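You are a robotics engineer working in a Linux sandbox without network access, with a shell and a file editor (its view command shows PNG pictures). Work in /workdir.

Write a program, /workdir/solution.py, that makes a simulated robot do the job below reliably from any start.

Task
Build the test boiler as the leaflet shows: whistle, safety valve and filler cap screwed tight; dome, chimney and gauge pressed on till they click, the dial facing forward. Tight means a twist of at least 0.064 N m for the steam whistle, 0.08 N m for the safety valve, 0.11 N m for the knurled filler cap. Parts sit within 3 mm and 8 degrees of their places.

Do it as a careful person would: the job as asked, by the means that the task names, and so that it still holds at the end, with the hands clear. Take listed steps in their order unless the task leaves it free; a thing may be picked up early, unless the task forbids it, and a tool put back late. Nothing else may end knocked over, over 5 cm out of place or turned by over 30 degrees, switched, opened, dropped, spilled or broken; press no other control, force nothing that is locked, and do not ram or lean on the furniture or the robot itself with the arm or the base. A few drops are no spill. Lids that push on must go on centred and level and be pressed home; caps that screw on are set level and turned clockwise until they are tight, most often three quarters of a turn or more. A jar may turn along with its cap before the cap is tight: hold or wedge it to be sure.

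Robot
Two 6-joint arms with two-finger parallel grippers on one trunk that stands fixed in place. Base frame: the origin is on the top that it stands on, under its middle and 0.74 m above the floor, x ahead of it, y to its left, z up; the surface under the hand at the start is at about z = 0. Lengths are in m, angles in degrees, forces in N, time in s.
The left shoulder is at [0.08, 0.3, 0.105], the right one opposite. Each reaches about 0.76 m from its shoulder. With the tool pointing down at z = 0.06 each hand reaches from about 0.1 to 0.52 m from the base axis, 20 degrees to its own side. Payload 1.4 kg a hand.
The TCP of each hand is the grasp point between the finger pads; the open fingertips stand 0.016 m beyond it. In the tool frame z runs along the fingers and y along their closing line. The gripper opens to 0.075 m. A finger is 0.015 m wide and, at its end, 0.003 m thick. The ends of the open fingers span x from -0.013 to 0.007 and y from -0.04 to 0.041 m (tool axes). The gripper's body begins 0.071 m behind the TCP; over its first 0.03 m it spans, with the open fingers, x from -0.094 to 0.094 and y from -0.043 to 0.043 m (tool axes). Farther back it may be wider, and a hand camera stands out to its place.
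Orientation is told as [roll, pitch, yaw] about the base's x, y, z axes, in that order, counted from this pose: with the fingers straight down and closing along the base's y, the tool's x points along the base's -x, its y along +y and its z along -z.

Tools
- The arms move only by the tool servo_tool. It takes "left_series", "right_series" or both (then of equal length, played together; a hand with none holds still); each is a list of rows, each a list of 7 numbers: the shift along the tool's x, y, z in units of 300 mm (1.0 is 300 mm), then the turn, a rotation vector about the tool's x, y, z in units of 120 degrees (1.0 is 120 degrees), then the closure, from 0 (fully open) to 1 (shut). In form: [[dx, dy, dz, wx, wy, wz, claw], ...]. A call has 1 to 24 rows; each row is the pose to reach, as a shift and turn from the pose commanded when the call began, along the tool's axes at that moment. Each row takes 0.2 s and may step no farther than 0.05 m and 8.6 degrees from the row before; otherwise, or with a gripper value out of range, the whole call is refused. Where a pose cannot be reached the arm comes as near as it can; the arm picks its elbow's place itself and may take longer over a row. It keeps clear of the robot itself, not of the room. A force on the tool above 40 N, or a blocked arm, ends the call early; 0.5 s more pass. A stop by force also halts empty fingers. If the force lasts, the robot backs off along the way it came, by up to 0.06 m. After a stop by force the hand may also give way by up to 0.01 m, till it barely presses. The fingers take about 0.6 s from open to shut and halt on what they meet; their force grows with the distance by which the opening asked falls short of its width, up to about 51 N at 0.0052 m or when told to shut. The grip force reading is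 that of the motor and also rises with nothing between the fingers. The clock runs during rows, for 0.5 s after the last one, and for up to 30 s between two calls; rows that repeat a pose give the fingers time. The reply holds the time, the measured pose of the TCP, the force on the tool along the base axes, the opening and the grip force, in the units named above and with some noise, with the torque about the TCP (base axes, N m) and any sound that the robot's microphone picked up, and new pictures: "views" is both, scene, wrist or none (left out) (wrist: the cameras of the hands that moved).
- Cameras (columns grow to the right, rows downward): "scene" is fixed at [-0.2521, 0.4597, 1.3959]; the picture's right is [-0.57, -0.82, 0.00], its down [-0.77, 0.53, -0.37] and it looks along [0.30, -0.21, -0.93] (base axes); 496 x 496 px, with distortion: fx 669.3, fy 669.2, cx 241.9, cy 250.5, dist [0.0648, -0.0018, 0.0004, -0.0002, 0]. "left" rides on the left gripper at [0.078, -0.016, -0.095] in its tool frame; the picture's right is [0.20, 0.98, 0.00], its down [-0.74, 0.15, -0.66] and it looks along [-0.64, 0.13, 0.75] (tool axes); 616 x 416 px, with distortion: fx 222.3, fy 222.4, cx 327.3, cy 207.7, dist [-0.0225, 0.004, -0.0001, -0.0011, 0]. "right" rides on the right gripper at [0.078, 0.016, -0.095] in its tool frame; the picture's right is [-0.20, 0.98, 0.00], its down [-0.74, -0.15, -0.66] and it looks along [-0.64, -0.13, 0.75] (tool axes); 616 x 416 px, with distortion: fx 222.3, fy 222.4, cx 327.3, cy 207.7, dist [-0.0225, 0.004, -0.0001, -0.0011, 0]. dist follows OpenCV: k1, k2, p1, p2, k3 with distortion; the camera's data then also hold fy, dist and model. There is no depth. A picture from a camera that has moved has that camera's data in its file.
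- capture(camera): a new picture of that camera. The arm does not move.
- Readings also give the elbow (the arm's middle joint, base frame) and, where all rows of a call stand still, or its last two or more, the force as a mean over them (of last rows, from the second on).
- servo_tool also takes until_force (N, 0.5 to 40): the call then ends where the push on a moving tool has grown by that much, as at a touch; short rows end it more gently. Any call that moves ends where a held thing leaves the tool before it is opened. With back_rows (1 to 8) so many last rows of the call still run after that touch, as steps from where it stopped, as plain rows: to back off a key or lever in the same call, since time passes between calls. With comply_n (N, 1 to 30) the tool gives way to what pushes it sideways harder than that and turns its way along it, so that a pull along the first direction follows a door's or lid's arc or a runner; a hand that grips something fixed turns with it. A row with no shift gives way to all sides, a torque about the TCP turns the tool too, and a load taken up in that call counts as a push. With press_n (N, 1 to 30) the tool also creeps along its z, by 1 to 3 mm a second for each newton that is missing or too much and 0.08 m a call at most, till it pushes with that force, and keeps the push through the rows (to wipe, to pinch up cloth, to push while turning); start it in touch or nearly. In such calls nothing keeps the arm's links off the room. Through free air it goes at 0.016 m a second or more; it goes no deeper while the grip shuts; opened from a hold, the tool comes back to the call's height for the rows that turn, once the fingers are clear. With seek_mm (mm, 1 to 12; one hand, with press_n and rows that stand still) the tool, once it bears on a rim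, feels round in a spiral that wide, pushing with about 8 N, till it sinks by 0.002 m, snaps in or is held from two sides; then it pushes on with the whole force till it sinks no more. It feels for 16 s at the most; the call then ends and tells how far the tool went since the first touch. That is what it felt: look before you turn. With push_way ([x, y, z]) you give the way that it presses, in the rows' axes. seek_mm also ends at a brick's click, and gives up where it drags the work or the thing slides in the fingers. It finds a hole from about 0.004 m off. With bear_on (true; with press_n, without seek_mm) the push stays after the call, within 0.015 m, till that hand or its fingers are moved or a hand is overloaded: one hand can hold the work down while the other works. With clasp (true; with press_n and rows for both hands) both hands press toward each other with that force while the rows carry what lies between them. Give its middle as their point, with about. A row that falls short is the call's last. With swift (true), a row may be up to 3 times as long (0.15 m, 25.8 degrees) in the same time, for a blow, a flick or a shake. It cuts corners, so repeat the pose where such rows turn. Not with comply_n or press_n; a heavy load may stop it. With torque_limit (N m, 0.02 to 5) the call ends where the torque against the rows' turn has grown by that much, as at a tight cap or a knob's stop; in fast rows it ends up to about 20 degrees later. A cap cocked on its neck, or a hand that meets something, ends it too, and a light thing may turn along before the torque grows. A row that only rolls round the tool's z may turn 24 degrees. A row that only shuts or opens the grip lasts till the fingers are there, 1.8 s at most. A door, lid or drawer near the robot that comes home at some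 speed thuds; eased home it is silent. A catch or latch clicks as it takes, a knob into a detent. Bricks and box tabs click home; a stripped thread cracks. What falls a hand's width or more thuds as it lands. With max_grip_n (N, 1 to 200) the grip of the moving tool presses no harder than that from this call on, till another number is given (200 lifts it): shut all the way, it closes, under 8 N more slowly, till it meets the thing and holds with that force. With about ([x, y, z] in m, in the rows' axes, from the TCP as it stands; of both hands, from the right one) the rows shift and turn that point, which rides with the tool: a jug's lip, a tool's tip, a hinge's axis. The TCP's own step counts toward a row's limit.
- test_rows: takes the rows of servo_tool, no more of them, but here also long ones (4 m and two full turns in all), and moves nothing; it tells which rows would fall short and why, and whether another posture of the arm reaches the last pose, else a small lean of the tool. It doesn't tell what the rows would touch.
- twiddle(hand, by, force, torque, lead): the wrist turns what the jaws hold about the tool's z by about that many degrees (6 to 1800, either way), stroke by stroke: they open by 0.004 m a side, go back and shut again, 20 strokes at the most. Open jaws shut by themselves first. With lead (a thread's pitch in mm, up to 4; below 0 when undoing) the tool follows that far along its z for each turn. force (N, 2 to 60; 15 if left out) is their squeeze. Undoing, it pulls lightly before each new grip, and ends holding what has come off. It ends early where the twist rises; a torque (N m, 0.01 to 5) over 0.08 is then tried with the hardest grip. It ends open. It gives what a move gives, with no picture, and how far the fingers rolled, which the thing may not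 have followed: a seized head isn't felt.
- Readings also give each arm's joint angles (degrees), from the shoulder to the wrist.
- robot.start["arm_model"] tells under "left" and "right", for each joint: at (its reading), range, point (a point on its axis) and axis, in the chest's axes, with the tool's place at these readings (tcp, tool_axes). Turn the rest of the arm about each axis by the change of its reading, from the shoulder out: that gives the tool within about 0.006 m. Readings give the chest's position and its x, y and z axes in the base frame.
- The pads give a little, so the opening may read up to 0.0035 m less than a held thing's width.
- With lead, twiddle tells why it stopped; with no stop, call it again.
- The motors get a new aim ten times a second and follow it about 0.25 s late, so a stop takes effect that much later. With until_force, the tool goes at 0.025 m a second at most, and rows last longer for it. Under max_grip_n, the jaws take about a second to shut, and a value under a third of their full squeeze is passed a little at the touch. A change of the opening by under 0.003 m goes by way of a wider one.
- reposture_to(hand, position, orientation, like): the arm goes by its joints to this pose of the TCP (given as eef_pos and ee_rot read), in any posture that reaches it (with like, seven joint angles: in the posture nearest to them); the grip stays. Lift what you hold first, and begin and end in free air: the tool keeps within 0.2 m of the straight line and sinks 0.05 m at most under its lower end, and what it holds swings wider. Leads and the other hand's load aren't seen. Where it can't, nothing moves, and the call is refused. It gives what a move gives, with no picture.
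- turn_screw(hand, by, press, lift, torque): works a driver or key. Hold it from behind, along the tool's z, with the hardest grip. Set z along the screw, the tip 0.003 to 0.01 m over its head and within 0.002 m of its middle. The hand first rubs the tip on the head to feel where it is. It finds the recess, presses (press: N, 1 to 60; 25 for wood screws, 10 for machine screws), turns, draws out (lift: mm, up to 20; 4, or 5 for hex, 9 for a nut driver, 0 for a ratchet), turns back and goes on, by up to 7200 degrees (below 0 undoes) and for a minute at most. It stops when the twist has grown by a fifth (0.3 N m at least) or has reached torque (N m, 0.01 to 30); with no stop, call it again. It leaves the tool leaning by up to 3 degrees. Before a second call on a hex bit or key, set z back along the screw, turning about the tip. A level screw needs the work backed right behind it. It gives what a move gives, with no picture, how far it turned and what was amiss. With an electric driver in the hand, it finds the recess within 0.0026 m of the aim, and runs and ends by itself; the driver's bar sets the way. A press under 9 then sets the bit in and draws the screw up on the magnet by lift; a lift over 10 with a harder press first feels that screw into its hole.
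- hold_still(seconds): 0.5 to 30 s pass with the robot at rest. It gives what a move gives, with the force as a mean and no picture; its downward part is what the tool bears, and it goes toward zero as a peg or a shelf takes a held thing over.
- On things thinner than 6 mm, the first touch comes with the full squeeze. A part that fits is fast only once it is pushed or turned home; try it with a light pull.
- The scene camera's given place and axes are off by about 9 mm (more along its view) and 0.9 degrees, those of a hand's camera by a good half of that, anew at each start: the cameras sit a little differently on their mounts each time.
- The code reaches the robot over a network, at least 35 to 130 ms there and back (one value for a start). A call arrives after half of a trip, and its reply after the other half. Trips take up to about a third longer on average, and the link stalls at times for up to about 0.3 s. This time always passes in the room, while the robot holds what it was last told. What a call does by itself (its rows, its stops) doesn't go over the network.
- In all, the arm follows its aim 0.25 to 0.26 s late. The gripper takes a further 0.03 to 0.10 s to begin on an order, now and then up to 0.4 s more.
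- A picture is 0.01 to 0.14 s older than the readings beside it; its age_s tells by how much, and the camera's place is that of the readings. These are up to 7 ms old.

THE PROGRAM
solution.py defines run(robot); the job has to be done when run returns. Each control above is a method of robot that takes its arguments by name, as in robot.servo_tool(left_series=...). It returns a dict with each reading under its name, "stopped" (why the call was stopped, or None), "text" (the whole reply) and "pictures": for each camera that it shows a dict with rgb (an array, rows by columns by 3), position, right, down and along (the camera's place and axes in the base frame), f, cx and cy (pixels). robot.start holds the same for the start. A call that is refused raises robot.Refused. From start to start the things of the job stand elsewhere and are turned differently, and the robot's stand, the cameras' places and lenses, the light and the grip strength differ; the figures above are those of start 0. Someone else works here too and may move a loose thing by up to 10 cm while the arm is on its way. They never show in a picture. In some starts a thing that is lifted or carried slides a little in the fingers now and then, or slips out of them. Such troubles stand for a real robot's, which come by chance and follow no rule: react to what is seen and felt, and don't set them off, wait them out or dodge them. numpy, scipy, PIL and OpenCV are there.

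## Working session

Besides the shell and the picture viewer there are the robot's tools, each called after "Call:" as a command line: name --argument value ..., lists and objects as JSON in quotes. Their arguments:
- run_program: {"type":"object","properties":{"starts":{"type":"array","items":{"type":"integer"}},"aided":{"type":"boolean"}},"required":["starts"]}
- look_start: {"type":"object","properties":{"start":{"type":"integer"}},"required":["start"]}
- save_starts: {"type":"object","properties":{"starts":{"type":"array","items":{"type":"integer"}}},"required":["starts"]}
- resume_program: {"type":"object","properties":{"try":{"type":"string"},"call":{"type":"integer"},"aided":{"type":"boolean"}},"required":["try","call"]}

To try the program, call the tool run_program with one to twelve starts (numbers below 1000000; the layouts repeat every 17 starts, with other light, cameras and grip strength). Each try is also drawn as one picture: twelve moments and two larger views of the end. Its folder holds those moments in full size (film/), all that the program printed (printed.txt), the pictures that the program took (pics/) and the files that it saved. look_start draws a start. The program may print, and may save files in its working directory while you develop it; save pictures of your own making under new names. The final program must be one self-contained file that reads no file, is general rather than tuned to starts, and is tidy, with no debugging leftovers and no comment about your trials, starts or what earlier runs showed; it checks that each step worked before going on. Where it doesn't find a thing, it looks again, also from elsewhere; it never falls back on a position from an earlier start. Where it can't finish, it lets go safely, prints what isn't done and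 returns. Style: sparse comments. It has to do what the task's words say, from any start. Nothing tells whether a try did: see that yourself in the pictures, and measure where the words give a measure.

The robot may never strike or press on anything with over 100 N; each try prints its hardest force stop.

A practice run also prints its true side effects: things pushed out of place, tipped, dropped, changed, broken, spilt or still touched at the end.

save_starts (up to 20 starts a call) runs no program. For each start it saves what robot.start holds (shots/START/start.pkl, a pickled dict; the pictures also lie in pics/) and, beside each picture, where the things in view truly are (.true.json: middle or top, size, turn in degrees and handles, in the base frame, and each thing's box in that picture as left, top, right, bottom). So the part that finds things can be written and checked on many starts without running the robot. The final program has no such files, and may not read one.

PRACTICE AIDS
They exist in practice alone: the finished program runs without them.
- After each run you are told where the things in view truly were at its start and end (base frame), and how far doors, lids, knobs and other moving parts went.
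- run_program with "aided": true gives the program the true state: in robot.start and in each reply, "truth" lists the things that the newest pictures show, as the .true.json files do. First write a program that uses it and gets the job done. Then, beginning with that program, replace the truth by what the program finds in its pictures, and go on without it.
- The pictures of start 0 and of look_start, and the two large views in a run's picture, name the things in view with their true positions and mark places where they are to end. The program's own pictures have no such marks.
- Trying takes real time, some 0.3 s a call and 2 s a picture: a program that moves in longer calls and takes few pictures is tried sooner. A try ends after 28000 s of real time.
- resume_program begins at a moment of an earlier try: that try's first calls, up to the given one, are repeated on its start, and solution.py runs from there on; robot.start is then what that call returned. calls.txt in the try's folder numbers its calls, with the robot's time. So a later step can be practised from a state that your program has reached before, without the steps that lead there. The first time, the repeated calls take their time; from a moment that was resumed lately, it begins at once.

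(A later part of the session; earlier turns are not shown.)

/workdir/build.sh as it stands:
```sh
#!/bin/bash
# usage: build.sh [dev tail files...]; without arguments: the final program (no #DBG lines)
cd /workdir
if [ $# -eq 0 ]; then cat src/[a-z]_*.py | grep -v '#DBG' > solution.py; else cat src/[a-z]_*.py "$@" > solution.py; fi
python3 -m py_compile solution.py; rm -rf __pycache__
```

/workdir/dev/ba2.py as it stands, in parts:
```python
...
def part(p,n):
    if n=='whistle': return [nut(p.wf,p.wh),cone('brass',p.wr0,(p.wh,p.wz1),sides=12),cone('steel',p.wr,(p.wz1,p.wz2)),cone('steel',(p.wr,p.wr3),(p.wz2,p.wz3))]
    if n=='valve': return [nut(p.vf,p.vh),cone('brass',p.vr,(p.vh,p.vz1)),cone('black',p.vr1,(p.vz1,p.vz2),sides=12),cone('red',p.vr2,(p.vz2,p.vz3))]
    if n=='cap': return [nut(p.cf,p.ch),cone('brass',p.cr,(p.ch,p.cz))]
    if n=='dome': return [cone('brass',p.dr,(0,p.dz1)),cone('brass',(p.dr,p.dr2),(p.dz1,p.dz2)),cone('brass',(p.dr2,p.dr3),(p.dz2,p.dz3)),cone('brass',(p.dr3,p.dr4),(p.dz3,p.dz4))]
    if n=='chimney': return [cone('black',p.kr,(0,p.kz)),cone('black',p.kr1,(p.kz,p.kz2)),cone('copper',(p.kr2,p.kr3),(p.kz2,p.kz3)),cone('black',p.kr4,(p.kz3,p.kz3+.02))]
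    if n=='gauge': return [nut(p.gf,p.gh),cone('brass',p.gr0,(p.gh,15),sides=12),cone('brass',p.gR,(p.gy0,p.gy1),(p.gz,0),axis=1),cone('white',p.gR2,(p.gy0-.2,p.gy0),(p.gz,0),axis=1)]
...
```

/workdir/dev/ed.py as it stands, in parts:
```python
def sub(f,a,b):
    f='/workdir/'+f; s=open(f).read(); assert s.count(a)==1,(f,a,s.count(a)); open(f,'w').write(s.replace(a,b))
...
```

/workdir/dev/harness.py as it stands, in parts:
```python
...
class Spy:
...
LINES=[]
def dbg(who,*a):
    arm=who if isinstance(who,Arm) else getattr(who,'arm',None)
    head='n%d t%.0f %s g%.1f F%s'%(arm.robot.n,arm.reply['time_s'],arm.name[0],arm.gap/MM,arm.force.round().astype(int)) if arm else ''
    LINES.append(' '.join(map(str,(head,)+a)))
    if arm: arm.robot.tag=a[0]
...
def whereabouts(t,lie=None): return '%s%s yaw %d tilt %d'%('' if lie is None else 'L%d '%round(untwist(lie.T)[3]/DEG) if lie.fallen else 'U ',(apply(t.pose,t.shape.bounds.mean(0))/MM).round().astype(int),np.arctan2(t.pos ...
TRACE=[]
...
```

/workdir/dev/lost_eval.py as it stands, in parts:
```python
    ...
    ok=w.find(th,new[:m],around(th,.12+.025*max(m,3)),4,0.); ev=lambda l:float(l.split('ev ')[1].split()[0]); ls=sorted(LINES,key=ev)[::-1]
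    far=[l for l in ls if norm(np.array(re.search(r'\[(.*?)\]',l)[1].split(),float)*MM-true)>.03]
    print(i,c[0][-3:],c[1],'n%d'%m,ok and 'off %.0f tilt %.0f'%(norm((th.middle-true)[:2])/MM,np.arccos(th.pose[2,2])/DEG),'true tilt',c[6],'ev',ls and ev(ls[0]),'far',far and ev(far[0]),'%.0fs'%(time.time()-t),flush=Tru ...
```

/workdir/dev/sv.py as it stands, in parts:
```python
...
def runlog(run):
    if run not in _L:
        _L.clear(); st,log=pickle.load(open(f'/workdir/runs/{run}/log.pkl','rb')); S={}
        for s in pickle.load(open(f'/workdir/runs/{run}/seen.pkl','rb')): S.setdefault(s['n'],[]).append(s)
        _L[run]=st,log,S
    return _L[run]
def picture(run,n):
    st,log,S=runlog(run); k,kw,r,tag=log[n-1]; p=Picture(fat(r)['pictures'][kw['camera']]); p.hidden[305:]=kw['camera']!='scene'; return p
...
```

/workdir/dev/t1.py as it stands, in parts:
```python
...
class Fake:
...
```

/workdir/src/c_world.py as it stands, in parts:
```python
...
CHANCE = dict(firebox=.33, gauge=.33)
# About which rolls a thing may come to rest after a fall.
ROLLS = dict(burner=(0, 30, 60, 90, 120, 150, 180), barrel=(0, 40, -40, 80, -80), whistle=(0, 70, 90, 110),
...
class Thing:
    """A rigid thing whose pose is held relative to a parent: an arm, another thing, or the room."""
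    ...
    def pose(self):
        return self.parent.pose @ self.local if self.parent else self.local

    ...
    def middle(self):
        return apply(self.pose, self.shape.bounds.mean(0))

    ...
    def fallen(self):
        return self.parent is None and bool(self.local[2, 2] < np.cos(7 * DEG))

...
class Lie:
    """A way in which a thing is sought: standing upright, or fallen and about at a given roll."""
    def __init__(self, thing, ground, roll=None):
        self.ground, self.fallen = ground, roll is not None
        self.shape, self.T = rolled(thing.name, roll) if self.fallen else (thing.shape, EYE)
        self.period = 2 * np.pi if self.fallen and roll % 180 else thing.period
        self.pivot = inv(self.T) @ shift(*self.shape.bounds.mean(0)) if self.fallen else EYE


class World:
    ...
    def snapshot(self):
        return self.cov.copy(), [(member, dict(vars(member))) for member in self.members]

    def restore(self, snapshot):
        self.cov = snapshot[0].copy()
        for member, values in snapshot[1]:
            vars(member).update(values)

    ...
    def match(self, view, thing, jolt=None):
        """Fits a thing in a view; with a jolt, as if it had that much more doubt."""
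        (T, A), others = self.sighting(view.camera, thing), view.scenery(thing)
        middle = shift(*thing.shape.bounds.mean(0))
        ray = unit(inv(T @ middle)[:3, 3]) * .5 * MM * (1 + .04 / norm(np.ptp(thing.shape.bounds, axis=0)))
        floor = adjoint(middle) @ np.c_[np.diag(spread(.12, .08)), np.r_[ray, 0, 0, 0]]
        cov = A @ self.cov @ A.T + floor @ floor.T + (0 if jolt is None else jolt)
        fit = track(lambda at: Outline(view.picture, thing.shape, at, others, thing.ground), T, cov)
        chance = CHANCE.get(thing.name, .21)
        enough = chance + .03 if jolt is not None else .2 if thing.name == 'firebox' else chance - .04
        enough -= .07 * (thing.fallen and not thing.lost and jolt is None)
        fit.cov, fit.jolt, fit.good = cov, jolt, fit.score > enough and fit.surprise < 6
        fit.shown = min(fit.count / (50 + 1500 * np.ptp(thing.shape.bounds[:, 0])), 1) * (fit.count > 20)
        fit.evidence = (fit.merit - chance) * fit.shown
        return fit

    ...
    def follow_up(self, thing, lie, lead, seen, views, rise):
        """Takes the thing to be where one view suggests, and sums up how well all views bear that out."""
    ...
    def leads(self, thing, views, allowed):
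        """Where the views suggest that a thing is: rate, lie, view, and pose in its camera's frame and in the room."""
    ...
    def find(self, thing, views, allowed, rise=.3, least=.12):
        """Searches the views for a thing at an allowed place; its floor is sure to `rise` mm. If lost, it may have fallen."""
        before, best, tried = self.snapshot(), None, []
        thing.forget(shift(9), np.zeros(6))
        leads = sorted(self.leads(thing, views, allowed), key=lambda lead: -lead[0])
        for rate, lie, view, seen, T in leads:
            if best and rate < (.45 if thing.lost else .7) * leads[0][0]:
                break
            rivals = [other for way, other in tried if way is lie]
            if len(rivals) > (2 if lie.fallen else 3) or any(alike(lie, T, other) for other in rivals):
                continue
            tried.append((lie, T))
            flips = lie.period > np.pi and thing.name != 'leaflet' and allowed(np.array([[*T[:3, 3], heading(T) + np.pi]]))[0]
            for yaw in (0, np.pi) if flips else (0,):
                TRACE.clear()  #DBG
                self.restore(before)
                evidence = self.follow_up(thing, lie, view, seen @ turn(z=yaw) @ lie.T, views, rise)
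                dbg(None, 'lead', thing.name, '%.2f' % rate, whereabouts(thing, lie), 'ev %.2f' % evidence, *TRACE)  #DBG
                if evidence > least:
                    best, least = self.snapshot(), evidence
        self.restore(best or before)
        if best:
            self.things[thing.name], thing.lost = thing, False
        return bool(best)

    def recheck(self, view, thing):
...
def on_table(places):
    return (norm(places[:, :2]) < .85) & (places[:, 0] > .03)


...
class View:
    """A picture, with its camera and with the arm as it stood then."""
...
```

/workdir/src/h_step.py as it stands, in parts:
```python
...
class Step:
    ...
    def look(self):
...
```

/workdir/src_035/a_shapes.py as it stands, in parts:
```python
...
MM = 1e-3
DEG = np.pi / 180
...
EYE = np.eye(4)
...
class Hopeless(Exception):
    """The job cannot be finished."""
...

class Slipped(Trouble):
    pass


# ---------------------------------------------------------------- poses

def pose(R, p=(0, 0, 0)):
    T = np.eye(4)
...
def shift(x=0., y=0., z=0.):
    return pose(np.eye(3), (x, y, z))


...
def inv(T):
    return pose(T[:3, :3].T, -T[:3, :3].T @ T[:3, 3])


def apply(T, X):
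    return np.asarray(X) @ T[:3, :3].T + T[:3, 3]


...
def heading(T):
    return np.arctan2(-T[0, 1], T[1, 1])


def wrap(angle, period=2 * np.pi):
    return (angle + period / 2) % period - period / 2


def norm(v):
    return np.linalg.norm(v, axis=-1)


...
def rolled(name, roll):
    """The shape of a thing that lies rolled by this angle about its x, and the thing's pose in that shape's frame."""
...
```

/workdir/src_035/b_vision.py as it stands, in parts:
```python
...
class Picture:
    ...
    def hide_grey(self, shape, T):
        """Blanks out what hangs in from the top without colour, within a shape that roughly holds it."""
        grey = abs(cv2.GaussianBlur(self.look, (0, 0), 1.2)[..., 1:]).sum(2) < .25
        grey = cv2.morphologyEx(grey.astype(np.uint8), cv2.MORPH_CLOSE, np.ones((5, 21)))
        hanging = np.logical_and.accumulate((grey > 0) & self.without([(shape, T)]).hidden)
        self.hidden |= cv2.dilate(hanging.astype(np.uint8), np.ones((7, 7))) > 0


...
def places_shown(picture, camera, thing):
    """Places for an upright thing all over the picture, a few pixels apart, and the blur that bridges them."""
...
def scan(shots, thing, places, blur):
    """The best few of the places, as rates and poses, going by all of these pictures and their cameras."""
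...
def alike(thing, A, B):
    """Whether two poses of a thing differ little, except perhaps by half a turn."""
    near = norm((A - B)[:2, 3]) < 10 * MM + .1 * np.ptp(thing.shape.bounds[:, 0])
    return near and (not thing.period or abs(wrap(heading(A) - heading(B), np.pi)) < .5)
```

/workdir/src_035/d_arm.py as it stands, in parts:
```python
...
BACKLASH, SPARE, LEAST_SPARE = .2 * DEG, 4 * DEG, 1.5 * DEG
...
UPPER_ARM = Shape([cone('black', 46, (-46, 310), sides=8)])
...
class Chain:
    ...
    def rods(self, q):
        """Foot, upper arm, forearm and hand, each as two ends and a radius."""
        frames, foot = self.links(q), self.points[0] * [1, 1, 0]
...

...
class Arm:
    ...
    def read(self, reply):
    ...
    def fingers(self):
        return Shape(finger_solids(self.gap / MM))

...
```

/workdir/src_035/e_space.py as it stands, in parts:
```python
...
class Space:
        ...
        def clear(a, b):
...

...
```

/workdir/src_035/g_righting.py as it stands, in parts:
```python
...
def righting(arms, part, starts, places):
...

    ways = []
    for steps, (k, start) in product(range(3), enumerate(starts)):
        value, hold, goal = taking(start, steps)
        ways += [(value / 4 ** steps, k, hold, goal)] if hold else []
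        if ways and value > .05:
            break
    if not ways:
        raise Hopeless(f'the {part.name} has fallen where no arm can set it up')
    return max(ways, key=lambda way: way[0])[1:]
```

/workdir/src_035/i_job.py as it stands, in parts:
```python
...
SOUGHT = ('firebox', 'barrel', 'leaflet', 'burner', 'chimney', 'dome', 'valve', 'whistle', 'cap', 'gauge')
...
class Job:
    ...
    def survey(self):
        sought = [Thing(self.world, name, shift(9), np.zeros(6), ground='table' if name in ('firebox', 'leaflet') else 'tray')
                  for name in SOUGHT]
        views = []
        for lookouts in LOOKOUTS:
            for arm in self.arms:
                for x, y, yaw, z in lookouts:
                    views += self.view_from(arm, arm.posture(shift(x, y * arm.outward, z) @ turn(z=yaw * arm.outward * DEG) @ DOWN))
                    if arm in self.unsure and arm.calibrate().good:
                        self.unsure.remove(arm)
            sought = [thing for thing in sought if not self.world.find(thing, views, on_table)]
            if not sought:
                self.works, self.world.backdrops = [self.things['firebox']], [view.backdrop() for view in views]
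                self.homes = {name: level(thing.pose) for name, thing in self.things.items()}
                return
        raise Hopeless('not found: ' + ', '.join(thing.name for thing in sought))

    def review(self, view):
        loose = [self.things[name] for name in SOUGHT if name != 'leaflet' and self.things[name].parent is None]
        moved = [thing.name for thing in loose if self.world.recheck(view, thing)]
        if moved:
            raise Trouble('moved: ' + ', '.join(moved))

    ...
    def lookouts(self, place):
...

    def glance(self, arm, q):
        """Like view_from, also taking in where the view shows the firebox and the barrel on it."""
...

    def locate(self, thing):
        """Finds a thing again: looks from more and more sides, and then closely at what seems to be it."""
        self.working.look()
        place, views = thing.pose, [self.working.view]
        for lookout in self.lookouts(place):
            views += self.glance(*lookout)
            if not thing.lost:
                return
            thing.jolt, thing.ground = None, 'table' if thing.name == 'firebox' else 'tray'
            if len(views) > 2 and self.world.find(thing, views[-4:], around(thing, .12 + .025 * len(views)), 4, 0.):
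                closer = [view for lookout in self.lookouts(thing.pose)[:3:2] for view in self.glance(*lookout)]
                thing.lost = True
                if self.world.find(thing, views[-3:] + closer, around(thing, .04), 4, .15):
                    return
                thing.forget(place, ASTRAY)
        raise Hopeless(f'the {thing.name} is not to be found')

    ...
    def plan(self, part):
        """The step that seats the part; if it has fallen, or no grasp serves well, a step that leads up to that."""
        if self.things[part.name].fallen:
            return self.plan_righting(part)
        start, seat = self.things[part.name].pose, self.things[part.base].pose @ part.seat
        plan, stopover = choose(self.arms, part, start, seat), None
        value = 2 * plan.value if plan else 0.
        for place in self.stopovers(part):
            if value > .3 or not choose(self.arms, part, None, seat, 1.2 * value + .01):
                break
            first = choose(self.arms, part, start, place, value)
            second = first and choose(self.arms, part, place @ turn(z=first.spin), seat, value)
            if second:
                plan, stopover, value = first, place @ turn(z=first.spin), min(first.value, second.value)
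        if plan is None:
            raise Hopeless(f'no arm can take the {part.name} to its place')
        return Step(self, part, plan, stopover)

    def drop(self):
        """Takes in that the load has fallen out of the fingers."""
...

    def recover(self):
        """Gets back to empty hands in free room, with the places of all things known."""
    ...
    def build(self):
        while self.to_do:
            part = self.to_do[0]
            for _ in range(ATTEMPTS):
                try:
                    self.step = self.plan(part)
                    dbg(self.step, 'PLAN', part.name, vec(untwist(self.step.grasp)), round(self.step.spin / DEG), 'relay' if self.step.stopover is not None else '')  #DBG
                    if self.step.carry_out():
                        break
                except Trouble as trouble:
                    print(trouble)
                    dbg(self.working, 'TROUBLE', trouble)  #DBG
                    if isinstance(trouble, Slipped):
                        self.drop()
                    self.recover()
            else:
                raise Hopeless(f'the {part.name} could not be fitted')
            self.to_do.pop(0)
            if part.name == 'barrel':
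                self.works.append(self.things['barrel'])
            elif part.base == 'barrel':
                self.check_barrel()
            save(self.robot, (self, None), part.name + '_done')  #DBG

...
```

```bash
cd /workdir; export OMP_NUM_THREADS=1; cat > dev/surv.py <<'E'
# offline replay of the survey of any logged run: survey(run) -> job, views (in order, per round)
exec(open('/workdir/dev/sv.py').read())
import glob,os,json
def survey_views(run,count=8):
    st,log,S=runlog(run); rb=Spy(Fake(st)); job=Job(rb); V=[]
    for k,(call,kw,r,tag) in enumerate(log):
        rb.n=k+1
        if call=='servo_tool':
            a=job.arms[0 if 'left_series' in kw else 1]; q=a.q; a.read(r); a.slack=np.clip(a.slack+(a.q-q)/BACKLASH,-1,1)
        if call=='capture' and kw['camera']!='scene':
            a=job.arms[kw['camera']=='right']; pic=picture(run,k+1); shoulder,elbow,_=a.chain.rods(a.q)[1]
            pic.hide_grey(UPPER_ARM,inv(a.camera.pose)@pose(Rotation.align_vectors([elbow-shoulder],[(0,0,1)])[0].as_matrix(),shoulder))
            V.append(View(a.camera,pic,[(a.fingers(),inv(a.camera.local))])); V[-1].n=k+1
            if len(V)==count: break
    return job,V
def fresh(w,name): return Thing(w,name,shift(9),np.zeros(6),ground='table' if name in('firebox','leaflet') else 'tray')
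E
cat > /tmp/g3.py <<'E'
exec(open('/workdir/dev/surv.py').read())
job,V=survey_views('036_start136'); w=job.world
for n in SOUGHT[:3]: w.find(fresh(w,n),V,on_table)
th=fresh(w,'burner'); lie=Lie(th,'tray')
for v in V[:4]:
    shot=w.shot(v,th); pl,blur=places_shown(*shot,lie); near=norm(pl[:,:2]-[.120,.447])<.025
    print(v.n,len(pl),near.sum(),blur,'all',[('%.2f'%r,(T[:2,3]/MM).round()) for r,T in scan([shot],lie,pl,blur)])
    if near.sum():
        L=scan([shot],lie,pl[near],blur); print('   near',[('%.2f'%r,(T[:2,3]/MM).round(),round(heading(T)/DEG)) for r,T in L])
        b=w.snapshot(); TRACE.clear(); T=L[0][1]; ev=w.follow_up(th,lie,v,inv(shot[1])@T,V,.3); print('   ',ev,whereabouts(th),TRACE); w.restore(b)
        TRACE.clear(); th.lost=True; ev=w.follow_up(th,lie,v,inv(shot[1])@T,V,.3); print('   ',ev,whereabouts(th),TRACE); w.restore(b); th.lost=False
p=V[0].picture
for u in ((525,70),(560,60),(580,90),(484,65),(450,60)): print(u,p.rgb[u[1],u[0]],p.look[u[1],u[0]])
E
python3 /tmp/g3.py
```

```text
3 50237 1892 2 all [('0.28', array([109., 436.])), ('0.28', array([121., 446.])), ('0.28', array([230.,  14.]))]
   near [('0.28', array([109., 436.]), -179), ('0.28', array([121., 446.]), 94), ('0.22', array([134., 435.]), 172)]
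    -1.0 [109 436  13] yaw -178 tilt 0 ['19/741']
    0.8189583706372365 [109 440  13] yaw -179 tilt 0 ['19/741', 'c67', '28/474', 'c64', '64/90', 'c68', '72/90', 'c60', '-', '-', '-', '-', 'old10']
6 39050 671 2 all [('0.35', array([200., 375.])), ('0.34', array([151., 375.])), ('0.32', array([123., 450.]))]
   near [('0.32', array([123., 450.]), -93), ('0.25', array([110., 437.]), -171), ('0.21', array([130., 438.]), -176)]
    1.16067308751265 [119 452  13] yaw -88 tilt 0 ['45/405', '42/574', '63/111', '72/88', '-', '-', '-', '-']
    1.362521636988958 [119 452  13] yaw -88 tilt 0 ['45/405', 'c71', '42/574', 'c75', '63/111', 'c65', '72/88', 'c61', '-', '-', '-', '-', 'old10']
9 39655 429 2 all [('0.34', array([116., 374.])), ('0.32', array([170., 373.])), ('0.32', array([143., 376.]))]
   near [('0.21', array([121., 446.]), 92), ('0.13', array([117., 432.]), -169), ('0.11', array([121., 446.]), 125)]
    1.1535635032418028 [120 451  13] yaw 91 tilt 0 ['63/113', '42/579', '46/407', '72/85', '-', '-', '-', '-']
    1.3629659295851486 [120 451  13] yaw 91 tilt 0 ['63/113', 'c67', '42/579', 'c75', '46/407', 'c72', '72/85', 'c61', '-', '-', '-', '-', 'old10']
13 76329 0 2 all [('0.40', array([103., 369.])), ('0.34', array([124., 369.])), ('0.30', array([141., 370.]))]
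(525, 70) [255 255 254] [2.02 0.   0.  ]
(560, 60) [255 255 255] [2.02 0.   0.  ]
(580, 90) [255 255 255] [2.02 0.   0.  ]
(484, 65) [186 134  57] [1.51 0.29 0.4 ]
(450, 60) [255 255 247] [2.02 0.   0.02]
```

```bash
cd /workdir; python3 - <<'E'
import re,glob,collections
D=collections.defaultdict(list)
for f in sorted(glob.glob('runs/03[3456]_*/dbg.txt')):
    ev=collections.defaultdict(list)
    for l in open(f):
        if 'checkpoint surveyed' in l or 'PLAN' in l or 'DROPTEST' in l: break
        if l.startswith(' lead'):
            ev[l.split()[1]].append(float(l.split('ev ')[1].split()[0]))
    for k,v in ev.items(): D[k].append((max(v),f[5:17]))
for k,v in D.items(): print(k,len(v),[(a,b[9:].strip('/')) for a,b in sorted(v)[:5]],'med',sorted(v)[len(v)//2][0])
E
grep -n TROUBLE runs/036_*/dbg.txt | sed 's/  */ /g'; N=$(grep -n 'TROUBLE' runs/036_start147/dbg.txt | head -1 | cut -d: -f1); sed -n "$((N-22)),$((N+8))p" runs/036_start147/dbg.txt | sed -e 's/  */ /g; s/\[ /[/g' | grep -v lead | cut -c1-190
```

```text
firebox 28 [(0.66, '109'), (0.66, '109'), (0.86, '95'), (0.87, '129'), (0.95, '139')] med 1.34
barrel 28 [(0.5, '139'), (0.67, '145'), (0.77, '106'), (0.83, '109'), (0.84, '109')] med 0.98
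leaflet 28 [(0.89, '136'), (0.92, '95'), (0.93, '109'), (0.94, '125'), (0.94, '137')] med 1.05
burner 28 [(0.15, '106'), (0.18, '136'), (0.19, '139'), (0.24, '103'), (0.33, '109')] med 0.6
chimney 28 [(0.74, '95'), (0.85, '109'), (0.85, '129'), (0.89, '109'), (1.03, '112')] med 1.6
dome 28 [(0.8, '136'), (0.88, '102'), (0.89, '109'), (0.89, '119'), (0.9, '109')] med 1.24
valve 28 [(0.39, '125'), (0.48, '106'), (0.51, '137'), (0.58, '103'), (0.59, '132')] med 0.67
whistle 28 [(0.43, '137'), (0.54, '136'), (0.55, '106'), (0.55, '125'), (0.55, '132')] med 0.91
cap 28 [(0.47, '137'), (0.48, '125'), (0.48, '147'), (0.55, '136'), (0.55, '145')] med 0.69
gauge 28 [(0.26, '109'), (0.29, '109'), (0.47, '95'), (0.54, '129'), (0.58, '143')] med 0.76
runs/036_start137/dbg.txt:240:n432 t917 l g0.1 F[-1 3 -2] TROUBLE the cap has slipped out of the fingers
runs/036_start140/dbg.txt:78:n88 t175 l g0.2 F[-1 -1 0] TROUBLE the barrel has slipped out of the fingers
runs/036_start141/dbg.txt:36:n35 t68 r g48.0 F[1 1 1] TROUBLE moved: burner
runs/036_start147/dbg.txt:103:n125 t235 r g10.5 F[2 1 2] TROUBLE the firebox is not where it was
n95 t185 r g55.1 F[-2 -2 -8] side [0.18 0.3 7.06 -10.78 0.14 -0.09]
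n96 t190 r g55.1 F[-3 1 2] level [-2.16 1.88 0.25 -0.75 0.31 0.05]
n98 t192 r g55.1 F[2 2 -4] look [0.30 n461 s1.0] [0.37 n1177 s1.3 g0.01] off [-1.12 0.9 0.29 -0.19 0.19 0.02] hand [-0.09 -0.15 0.29 -0.51 -0.41 -0. ]
n102 t201 r g63.3 F[-1 -1 -2] look [0.54 n318 s1.5] [0.35 n1352 s0.8 g0.00] off [-0.01 0.19 0. -0.02 0. -0.06] hand 
 TRUE
checkpoint barrel_done call 103
n103 t201 r g63.3 F[-1 -1 -2] PLAN whistle [-1.56 0. 32.86 0. 170. 0. ] 135 
n108 t214 r g30.3 F[2 -1 1] travelled [0. 0.2 0.2 -0.2 -0.4 0.1]
n109 t214 r g30.3 F[2 -1 1] sight [0.48 n191 s0.3 g0.05] [7.43 1.15 40.75 -0.24 0.35 -0.7 ] 
n111 t217 r g30.3 F[0 0 1] sight [0.59 n204 s1.2 g0.11 JOLT] [0.84 1.5 15.33 -2.02 0.05 -9.7 ] 
n113 t219 r g30.3 F[0 0 2] sight [0.59 n219 s1.1 g0.02] [0.07 1.44 -1.07 -0.82 -0.33 -3.96] 
n113 t219 r g30.3 F[0 0 2] orient [0.61 0.6 0.55 0.51 0.46 0.49] 8.29
n115 t221 r g30.3 F[0 -2 1] sight [0.62 n216 s1.6 g0.02] [0.64 1.07 -0.41 0.38 0.09 0.89] 
n117 t223 r g10.5 F[-1 -2 -1] held [0.52 n155 s0.5] [0.25 0.05 -0.34 0.29 0.28 1.73] swell 0.000
n119 t225 r g10.5 F[1 0 -2] lifted [0.45 n153 s0.3 g0.01] [0.25 0.05 -0.34 0.29 0.28 1.73] 
checkpoint whistle_held call 119
n122 t232 r g10.5 F[0 -1 1] travelled [0. -0.4 -0. -0.3 -0.3 0.1]
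n123 t232 r g10.5 F[0 -1 1] look [0.61 n611 s1.3] [0.39 n1553 s1.6] [0.49 n155 s0.4 g0.03] off [-1.5 1.23 28.64 0.09 0.63 -0.1 ] hand [0.31 0.06 -0.4 0.3 0.24 1.74]
n125 t235 r g10.5 F[2 1 2] look [0.55 n639 s6.4 BAD] [0.38 n1510 s7.1 BAD] [0.40 n155 s0.4 g0.03] off [-0.2 3.13 10.65 0.63 0.79 0.1 ] hand [0.31 0.06 -0.4 0.3 0.24 1.74]
n125 t235 r g10.5 F[2 1 2] TROUBLE the firebox is not where it was
n129 t240 r g10.5 F[-1 2 -1] travelled [-0.1 0.1 0.4 -0.1 1.4 0.6]
n132 t244 r g10.5 F[-2 -1 -1] travelled [-0.5 0.7 -0.1 0.1 -0.1 -1.1]
n136 t251 r g10.5 F[2 0 0] travelled [-0.3 -0.4 0.4 0. 0.4 0.3]
n143 t261 r g29.4 F[-1 -1 -2] PLAN whistle [-1.51 0.4 32.86 22.2 168.62 -1.94] 150 
n146 t267 r g29.4 F[1 0 0] travelled [-0. -0.1 0.4 0.2 0.2 0.2]
```

```bash
cd /workdir; for r in 034_start106 036_start139 034_start103 035_start109 036_start145 036_start137; do echo $r; sed '/checkpoint surveyed/q' runs/$r/dbg.txt | grep 'lead burner' | sed 's/  */ /g' | cut -c1-130; done;  sed '/checkpoint surveyed/q' runs/035_start109/dbg.txt | grep 'lead gauge' | sed 's/  */ /g' | cut -c1-130; sed '/checkpoint surveyed/q' runs/036_start139/dbg.txt | grep 'lead barrel' | sed 's/  */ /g' | cut -c1-130
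```

```text
034_start106
 lead burner 0.29 U [142 447 13] yaw 89 tilt 0 ev 0.05 23/531 22/368 - 67/20 - - - -
 lead burner 0.27 U [217 372 13] yaw 179 tilt 0 ev -1.00 15/483
 lead burner 0.27 U [251 -35 13] yaw 103 tilt 0 ev -1.00 8/680
 lead burner 0.25 U [ 232 -203 13] yaw 175 tilt 0 ev -1.00 16/573
 lead burner 0.30 U [195 367 13] yaw 178 tilt 0 ev -1.00 18/404
 lead burner 0.29 U [135 449 13] yaw 90 tilt 0 ev 0.15 23/531 22/367 - 69/20 - - - - 47/57 - - - - -
 lead burner 0.29 U [215 366 13] yaw -179 tilt 0 ev -0.22 21/455 12/490 19/418 15/389 24/261 - - - - 18/355 19/371 11/102 - -
 lead burner 0.28 U [171 367 13] yaw -179 tilt 0 ev -0.19 21/369 14/605 18/418 16/441 22/348 - - - - 16/362 - 18/478 - -
 lead burner 0.22 U [134 451 12] yaw -90 tilt 0 ev 0.15 35/580
 lead burner 0.20 U [ 83 427 13] yaw -90 tilt 0 ev -1.00 19/687
 lead burner 0.18 U [ 84 399 13] yaw -89 tilt 0 ev -1.00 14/736
 lead burner 0.66 L150 [497 514 20] yaw -53 tilt 150 ev 0.09 23/113 c84 - c0
 lead burner 0.66 L150 [496 516 19] yaw 126 tilt 150 ev -1.00 13/105 c86
 lead burner 0.65 L150 [510 502 18] yaw -71 tilt 146 ev 0.26 37/206 c88 17/54 c71
 lead burner 0.65 L150 [510 502 19] yaw 107 tilt 150 ev -1.00 8/113 c89
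 lead burner 0.63 L30 [510 501 18] yaw 106 tilt 28 ev 0.04 23/92 c77 12/26 c74
 lead burner 0.63 L30 [510 501 19] yaw -72 tilt 29 ev -1.00 7/317 c34
 lead burner 0.59 L30 [496 516 19] yaw 126 tilt 29 ev -1.00 16/206 c69
 lead burner 0.59 L30 [496 515 19] yaw -53 tilt 29 ev -1.00 7/291 c34
 lead burner 0.57 L150 [481 533 20] yaw -68 tilt 148 ev 0.08 30/108 c68 - c0
 lead burner 0.57 L150 [482 530 19] yaw 113 tilt 150 ev -1.00 14/106 c76
 lead burner 0.52 L30 [497 526 19] yaw 160 tilt 29 ev -1.00 16/207 c62
 lead burner 0.52 L30 [497 526 19] yaw -19 tilt 29 ev -1.00 8/243 c36
 lead burner 0.51 L150 [398 681 19] yaw 4 tilt 149 ev -1.00 19/103 c9
 lead burner 0.51 L150 [398 681 19] yaw -175 tilt 150 ev -1.00 8/88 c4
 lead burner 0.48 L180 [119 555 15] yaw -100 tilt 174 ev -0.26 33/163 c12 38/133 c12
 lead burner 0.47 L150 [474 451 21] yaw -49 tilt 147 ev 0.43 37/142 c77 36/141 c80
 lead burner 0.47 L150 [478 458 24] yaw 127 tilt 140 ev 0.22 27/108 c84 21/125 c87
 lead burner 0.47 L120 [491 494 22] yaw 107 tilt 120 ev -1.00 16/113 c81
 lead burner 0.47 L120 [490 494 22] yaw -72 tilt 120 ev -1.00 20/195 c59
036_start139
 lead burner 0.34 U [198 367 13] yaw -179 tilt 0 ev -1.00 18/427
 lead burner 0.34 U [143 444 13] yaw 90 tilt 0 ev 0.19 35/654 25/438 - - - - - -
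 lead burner 0.33 U [155 367 13] yaw 179 tilt 0 ev -0.09 21/490 15/598 17/496 20/345 - - - -
 lead burner 0.32 U [180 367 13] yaw 172 tilt 0 ev -1.00 17/468
034_start103
 lead burner 0.34 U [147 443 13] yaw 88 tilt 0 ev 0.24 38/551 27/382 64/16 - - - - -
 lead burner 0.26 U [217 365 13] yaw 178 tilt 0 ev -1.00 16/513
 lead burner 0.25 U [168 365 13] yaw 175 tilt 0 ev -1.00 18/460
 lead burner 0.24 U [238 363 13] yaw 179 tilt 0 ev -0.08 21/409 16/471 15/309 22/250 - - - -
 lead burner 0.33 U [149 441 11] yaw 88 tilt 0 ev 0.31 52/530
 lead burner 0.20 U [114 430 13] yaw 88 tilt 0 ev -1.00 15/657
 lead burner 0.19 U [159 429 14] yaw -1 tilt 0 ev 0.09 29/461
 lead burner 0.68 L150 [148 443 12] yaw 88 tilt 155 ev -0.26 49/218 c15 22/178 c8
 lead burner 0.68 L150 [147 440 13] yaw -90 tilt 175 ev -0.18 44/192 c15 36/184 c8
 lead burner 0.58 L180 [149 440 12] yaw 88 tilt 177 ev -0.19 51/188 c14 27/180 c8
 lead burner 0.53 L120 [144 441 19] yaw 87 tilt 133 ev -0.38 39/223 c14 20/181 c7
 lead burner 0.53 L120 [142 442 22] yaw -92 tilt 131 ev -0.39 45/223 c6 19/181 c6
 lead burner 0.50 L30 [248 719 18] yaw 153 tilt 29 ev -0.32 33/130 c11 16/70 c14
 lead burner 0.50 L30 [248 719 19] yaw -26 tilt 29 ev -1.00 11/362 c25
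 lead burner 0.48 L30 [271 704 18] yaw 148 tilt 27 ev -0.42 23/117 c7 20/80 c10
 lead burner 0.48 L30 [273 703 19] yaw -31 tilt 29 ev -1.00 2/400 c30
 lead burner 0.47 L150 [139 623 20] yaw -8 tilt 151 ev -0.17 37/247 c11 39/67 c9
 lead burner 0.47 L150 [139 627 24] yaw 177 tilt 151 ev -0.33 23/237 c11 31/52 c8
 lead burner 0.47 L90 [141 442 20] yaw 87 tilt 94 ev -0.40 38/192 c14 19/203 c8
 lead burner 0.47 L90 [139 442 20] yaw -92 tilt 116 ev -0.49 39/410 c9 12/172 c7
 lead burner 0.47 L90 [135 442 23] yaw 87 tilt 74 ev -0.42 31/233 c17 15/271 c24
 lead burner 0.47 L90 [119 439 20] yaw -88 tilt 89 ev -1.00 19/449 c16
 lead burner 0.45 L90 [162 349 20] yaw 178 tilt 86 ev -0.39 37/382 c22 8/496 c27
 lead burner 0.45 L90 [162 364 22] yaw -1 tilt 83 ev -0.71 25/415 c17 0/246 c12
 lead burner 0.43 L150 [158 624 19] yaw -8 tilt 150 ev -0.19 33/225 c11 44/90 c10
 lead burner 0.43 L150 [164 627 24] yaw 173 tilt 150 ev -0.36 22/208 c11 34/83 c10
 lead burner 0.42 L30 [286 695 19] yaw 146 tilt 29 ev -1.00 20/133 c6
 lead burner 0.42 L30 [286 695 19] yaw -33 tilt 29 ev -1.00 1/384 c31
 lead burner 0.42 L90 [ 97 446 19] yaw 89 tilt 65 ev -0.49 26/466 c20 7/454 c35
 lead burner 0.42 L90 [ 90 446 20] yaw -90 tilt 89 ev -1.00 8/640 c38
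 lead burner 0.40 L60 [122 441 17] yaw 87 tilt 89 ev -0.43 35/208 c14 21/168 c6
 lead burner 0.40 L60 [124 437 22] yaw -90 tilt 59 ev -1.00 11/597 c72
 lead burner 0.39 U [148 441 11] yaw 88 tilt 0 ev 0.66 56/540 c73 38/501 c73
035_start109
 lead burner 0.38 U [115 43 13] yaw 85 tilt 0 ev 0.34 26/692 - - - 48/585 - - -
 lead burner 0.34 U [474 66 13] yaw 59 tilt 0 ev -1.00 20/328
 lead burner 0.30 U [309 330 13] yaw 153 tilt 0 ev -1.00 11/271
 lead burner 0.30 U [270 343 13] yaw 175 tilt 0 ev -1.00 7/294
036_start145
 lead burner 0.33 U [112 370 13] yaw -175 tilt 0 ev -1.00 16/504
 lead burner 0.31 U [122 449 13] yaw 91 tilt 0 ev 0.98 39/602 36/419 53/232 76/75 - - - -
 lead burner 0.30 U [183 374 13] yaw -177 tilt 0 ev -1.00 17/421
 lead burner 0.29 U [157 372 13] yaw 178 tilt 0 ev -1.00 14/538
036_start137
 lead burner 0.36 U [149 441 13] yaw 88 tilt 0 ev 0.70 55/553 56/425 - - - - - -
 lead burner 0.31 U [155 364 13] yaw 179 tilt 0 ev -1.00 20/432
 lead burner 0.29 U [199 364 13] yaw 177 tilt 0 ev -1.00 17/420
 lead burner 0.27 U [172 364 13] yaw 172 tilt 0 ev -1.00 17/461
 lead gauge 0.45 U [301 565 27] yaw 61 tilt 0 ev -0.40 35/113 15/55 - 0/123 - - - -
 lead gauge 0.45 U [302 565 27] yaw -118 tilt 0 ev -1.00 16/116
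 lead gauge 0.45 U [ 198 -576 27] yaw -92 tilt 0 ev 0.26 44/193 - - - - - 47/118 -
 lead gauge 0.45 U [ 198 -576 27] yaw 94 tilt 0 ev 0.03 38/100 - - - - - 29/77 -
 lead gauge 0.43 U [197 226 27] yaw -5 tilt 0 ev -0.74 40/175 3/154 4/106 8/141 - - - -
 lead gauge 0.43 U [195 226 27] yaw 174 tilt 0 ev -1.00 6/143
 lead gauge 0.43 U [ 74 -306 27] yaw 86 tilt 0 ev -1.00 24/164
 lead gauge 0.43 U [ 74 -306 27] yaw -93 tilt 0 ev -1.00 23/159
 lead barrel 0.59 U [219 493 43] yaw -90 tilt 0 ev 0.50 30/1197 26/1311 40/323 47/249 - - - -
 lead barrel 0.59 U [216 496 43] yaw 90 tilt 0 ev 0.14 21/1119 18/1272 33/257 44/114 - - - -
 lead barrel 0.48 U [216 449 43] yaw 89 tilt 0 ev -1.00 16/1161
 lead barrel 0.48 U [216 448 43] yaw -90 tilt 0 ev -1.00 17/1202
```

```bash
cd /workdir; export OMP_NUM_THREADS=1; ls runs/036_start136; python3 - <<'E'
exec(open('/workdir/dev/ed.py').read())
sub('src/c_world.py',"fit.good = cov, jolt, fit.score > enough and fit.surprise < 6\n","fit.good = cov, jolt, fit.score > enough and (fit.surprise < 6 or fit.merit > enough + .1)\n") if 0 else None
sub('src/c_world.py',"        fit.cov, fit.jolt, fit.good = cov, jolt, fit.score > enough and fit.surprise < 6\n","        fit.cov, fit.jolt = cov, jolt\n        fit.good = fit.score > enough and (fit.surprise < 6 or jolt is None and fit.merit > enough + .1)\n")
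E
./build.sh dev/harness.py; cat > /tmp/g4.py <<'E'
exec(open('/workdir/dev/surv.py').read())
runs=sorted(os.path.basename(os.path.dirname(f)) for f in glob.glob('/workdir/runs/03[3456]_*/log.pkl'))
for run in runs[int(sys.argv[1])::2]:
    job,V=survey_views(run); w=job.world
    for n in SOUGHT[:3]: w.find(fresh(w,n),V,on_table)
    bar=w.things['barrel'].pose; guess=apply(bar,[.05,-.074,0])[:2]
    th=fresh(w,'burner'); out=[]
    for plain in (0,1):
        lie=Lie(th,'tray')
        if plain: lie.shape=rolled('burner',0)[0]
        L=[]
        for v in V:
            shot=w.shot(v,th); pl,blur=places_shown(*shot,lie); L+=[(r,T,v) for r,T in scan([shot],lie,pl[on_table(pl)],blur)]
        L.sort(key=lambda l:-l[0]); good=[norm(T[:2,3]-guess)<.022 and abs(wrap(heading(T)-heading(bar),np.pi))<.35 for r,T,v in L]
        out.append('true %s false %.2f rank %s'%(['%.2f'%l[0] for l,g in zip(L,good) if g][:1],[l[0] for l,g in zip(L,good) if not g][0],good.index(True) if any(good) else None))
    print(run,*out,sep=' | ',flush=True)
E
(python3 /tmp/g4.py 0 > /tmp/o0 2>&1 & python3 /tmp/g4.py 1 > /tmp/o1 2>&1; wait); sort /tmp/o0 /tmp/o1 | cut -c1-150
```

```text
calls.txt
dbg.txt
film
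film.png
log.pkl
pics
printed.txt
seen.pkl
solution.py
surveyed.ck
Still running in the background as job /tmp/bash_jobs.1000/f700fe46a8fc (pid 10243).
```

```bash
cat /tmp/bash_jobs.1000/f700fe46a8fc/rc 2>/dev/null; pgrep -af g4.py; sort /tmp/o0 /tmp/o1 | cut -c1-150; cd /workdir; grep -n "fit.good =" src/c_world.py
```

```text
0
033_start100 | true ['0.41'] false 0.37 rank 0 | true ['0.61'] false 0.48 rank 0
033_start107 | true ['0.45'] false 0.37 rank 0 | true ['0.65'] false 0.53 rank 0
033_start109 | true ['0.32'] false 0.32 rank 0 | true ['0.49'] false 0.48 rank 0
033_start95 | true ['0.39'] false 0.36 rank 0 | true ['0.59'] false 0.48 rank 0
033_start96 | true ['0.43'] false 0.37 rank 0 | true ['0.66'] false 0.48 rank 0
033_start97 | true ['0.41'] false 0.37 rank 0 | true ['0.65'] false 0.53 rank 0
034_start102 | true ['0.30'] false 0.38 rank 2 | true ['0.47'] false 0.57 rank 2
034_start103 | true ['0.35'] false 0.36 rank 1 | true ['0.55'] false 0.49 rank 0
034_start106 | true ['0.32'] false 0.38 rank 6 | true ['0.48'] false 0.53 rank 1
034_start112 | true ['0.35'] false 0.39 rank 1 | true ['0.58'] false 0.49 rank 0
034_start114 | true ['0.38'] false 0.38 rank 0 | true ['0.56'] false 0.53 rank 0
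034_start117 | true ['0.39'] false 0.39 rank 1 | true ['0.62'] false 0.49 rank 0
035_start109 | true ['0.38'] false 0.35 rank 0 | true ['0.56'] false 0.47 rank 0
035_start119 | true ['0.42'] false 0.41 rank 0 | true ['0.70'] false 0.57 rank 0
035_start124 | true ['0.39'] false 0.37 rank 0 | true ['0.63'] false 0.49 rank 0
035_start125 | true ['0.38'] false 0.33 rank 0 | true ['0.57'] false 0.46 rank 0
035_start129 | true ['0.32'] false 0.40 rank 2 | true ['0.53'] false 0.51 rank 0
035_start132 | true ['0.36'] false 0.36 rank 1 | true ['0.55'] false 0.55 rank 1
036_start136 | true ['0.32'] false 0.40 rank 5 | true ['0.50'] false 0.60 rank 2
036_start137 | true ['0.36'] false 0.31 rank 0 | true ['0.55'] false 0.44 rank 0
036_start139 | true ['0.34'] false 0.34 rank 1 | true ['0.51'] false 0.50 rank 0
036_start140 | true ['0.33'] false 0.31 rank 0 | true ['0.51'] false 0.44 rank 0
036_start141 | true ['0.41'] false 0.39 rank 0 | true ['0.61'] false 0.49 rank 0
036_start142 | true ['0.40'] false 0.35 rank 0 | true ['0.58'] false 0.51 rank 0
036_start143 | true ['0.30'] false 0.36 rank 8 | true ['0.45'] false 0.53 rank 7
036_start145 | true ['0.31'] false 0.33 rank 2 | true ['0.51'] false 0.50 rank 0
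036_start146 | true ['0.40'] false 0.32 rank 0 | true ['0.59'] false 0.50 rank 0
036_start147 | true ['0.35'] false 0.38 rank 1 | true ['0.53'] false 0.51 rank 0
164:        fit.good = fit.score > enough and (fit.surprise < 6 or jolt is None and fit.merit > enough + .1)
```

```bash
cd /workdir; export OMP_NUM_THREADS=1; python3 - <<'E'
exec(open('/workdir/dev/ed.py').read())
sub('src/a_shapes.py',"""class Slipped(Trouble):
    pass
""","""class Slipped(Trouble):
    pass


class Stuck(Trouble):
    \"\"\"No arm can take the part as it seems to lie.\"\"\"
""")
sub('src/c_world.py',"""# About which rolls""","""# So much evidence for a thing's place leaves no doubt.
CONVINCING = .4
# About which rolls""")
sub('src/c_world.py',"""        self.shape, self.T = rolled(thing.name, roll) if self.fallen else (thing.shape, EYE)
""","""        self.shape, self.T = rolled(thing.name, roll or 0) if self.fallen or thing.name == 'burner' else (thing.shape, EYE)
""")
sub('src/c_world.py',"""        \"\"\"Searches the views for a thing at an allowed place; its floor is sure to `rise` mm. If lost, it may have fallen.\"\"\"
""","""        \"\"\"Searches the views for a thing at an allowed place, and tells the evidence for it, or 0.

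        Its floor is sure to `rise` mm. A lost thing may also have fallen.
        \"\"\"
""")
sub('src/c_world.py',"""            if best and rate < (.45 if thing.lost else .7) * leads[0][0]:
                break
            rivals = [other for way, other in tried if way is lie]
            if len(rivals) > (2 if lie.fallen else 3) or any(alike(lie, T, other) for other in rivals):
""","""            unsure = len(views) > 2 and least < CONVINCING
            if best and not unsure and rate < (.45 if thing.lost else .7) * leads[0][0]:
                break
            rivals = [other for way, other in tried if way is lie]
            if len(rivals) > (2 if lie.fallen else 15 if unsure else 3) or any(alike(lie, T, other) for other in rivals):
""")
sub('src/c_world.py',"        return bool(best)\n","        return least if best else 0.\n")
sub('src/g_righting.py',"raise Hopeless(f'the {part.name} has fallen","raise Stuck(f'the {part.name} has fallen")
sub('src/i_job.py',"raise Hopeless(f'no arm can take","raise Stuck(f'no arm can take")
sub('src/i_job.py',"""            sought = [thing for thing in sought if not self.world.find(thing, views, on_table)]
""","""            found = [self.world.find(thing, views, on_table, least=CONVINCING * (thing.name == 'leaflet')) for thing in sought]
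            sought = [thing for thing, evidence in zip(sought, found)
                      if not (evidence > CONVINCING or evidence and self.confirm(thing, views))]
""")
sub('src/i_job.py',"""    def review(self, view):
""","""    def confirm(self, thing, views):
        \"\"\"Looks closely at what seems to be the thing, if the tall leaflet's place is known, and searches again.\"\"\"
        if 'leaflet' in self.things:
            views += self.look_closer(thing)
        del self.things[thing.name]
        return self.world.find(thing, views, on_table, least=CONVINCING / 2)

    def review(self, view):
""")
sub('src/i_job.py',"""    def locate(self, thing):
""","""    def look_closer(self, thing):
        return [view for lookout in self.lookouts(thing.pose)[:3:2] for view in self.glance(*lookout)]

    def locate(self, thing):
""")
sub('src/i_job.py',"""                closer = [view for lookout in self.lookouts(thing.pose)[:3:2] for view in self.glance(*lookout)]
""","""                closer = self.look_closer(thing)
""")
sub('src/i_job.py',"""            part = self.to_do[0]
""","""            part, stuck = self.to_do[0], False
""")
sub('src/i_job.py',"""                    if isinstance(trouble, Slipped):
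                        self.drop()
                    self.recover()
""","""                    if isinstance(trouble, Slipped):
                        self.drop()
                    if isinstance(trouble, Stuck):
                        if stuck:
                            raise Hopeless(f'the {part.name} cannot be taken')
                        stuck = self.things[part.name].lost = True
                    self.recover()
""")
E
./build.sh dev/harness.py; cat > /tmp/g5.py <<'E'
exec(open('/workdir/dev/surv.py').read())
for run in sys.argv[1:]:
    job,V=survey_views(run); w=job.world; out=[]; t0=time.time()
    for n in SOUGHT:
        th=fresh(w,n); LINES.clear(); e=w.find(th,V,on_table,least=CONVINCING*(n=='leaflet'))
        far=[float(l.split('ev ')[1].split()[0]) for l in LINES if norm(np.array(re.search(r'\[(.*?)\]',l)[1].split(),float)*MM-th.middle)>.03]
        out.append('%s %.2f/%.2f'%(n[:3],e,max(far+[-1]))+(str((th.middle[:2]/MM).round().astype(int)) if n=='burner' else ''))
    print(run[4:],*out,'%.0fs'%(time.time()-t0),flush=True)
E
(python3 /tmp/g5.py 036_start136 036_start139 034_start106 035_start109 > /tmp/o0 2>&1 & python3 /tmp/g5.py 036_start143 034_start102 034_start103 036_start137 > /tmp/o1 2>&1; wait); cat /tmp/o0 /tmp/o1 | cut -c1-220
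```

```text
start136 fir 1.55/-1.00 bar 0.96/0.17 lea 0.89/-1.00 bur 1.16/0.03[119 452] chi 1.85/-1.00 dom 0.79/-1.00 val 0.63/-1.00 whi 0.53/-1.00 cap 0.55/-1.00 gau 0.95/-1.00 60s
start139 fir 0.92/-1.00 bar 0.49/-1.00 lea 1.06/-1.00 bur 0.18/-0.07[144 443] chi 2.03/-1.00 dom 1.33/-1.00 val 0.62/-1.00 whi 0.63/-1.00 cap 0.81/-1.00 gau 1.28/-1.00 43s
start106 fir 1.14/-1.00 bar 0.74/0.13 lea 1.15/-1.00 bur 0.29/-0.04[142 447] chi 1.71/-1.00 dom 1.11/-1.00 val 0.48/-1.00 whi 0.56/-1.00 cap 0.61/-1.00 gau 0.92/-1.00 49s
start109 fir 0.63/-1.00 bar 0.82/-1.00 lea 0.95/-1.00 bur 0.34/-0.07[115  43] chi 0.86/-1.00 dom 0.92/-1.00 val 0.63/-1.00 whi 0.91/-1.00 cap 0.55/-1.00 gau 0.25/0.11 44s
start143 fir 1.32/-1.00 bar 1.03/0.19 lea 1.11/0.56 bur 0.51/0.03[114  42] chi 1.66/-1.00 dom 1.58/-1.00 val 0.71/-1.00 whi 0.60/-1.00 cap 0.90/-1.00 gau 0.57/-0.65 60s
start102 fir 1.51/-1.00 bar 0.89/-1.00 lea 1.01/-1.00 bur 0.89/-0.17[121 453] chi 1.72/-1.00 dom 0.84/-1.00 val 0.62/-1.00 whi 0.54/-1.00 cap 0.56/-1.00 gau 0.96/-1.00 44s
start103 fir 1.28/-1.00 bar 0.91/0.16 lea 1.19/-1.00 bur 0.44/-0.05[148 442] chi 2.06/-1.00 dom 1.37/-1.00 val 0.57/-1.00 whi 0.74/-1.00 cap 0.84/-1.00 gau 1.29/-1.00 46s
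start137 fir 1.43/-1.00 bar 1.31/0.18 lea 0.94/0.52 bur 0.70/-1.00[149 441] chi 1.68/-1.00 dom 1.18/-1.00 val 0.51/-1.00 whi 0.42/-0.15 cap 0.47/-1.00 gau 0.79/-1.00 43s
```

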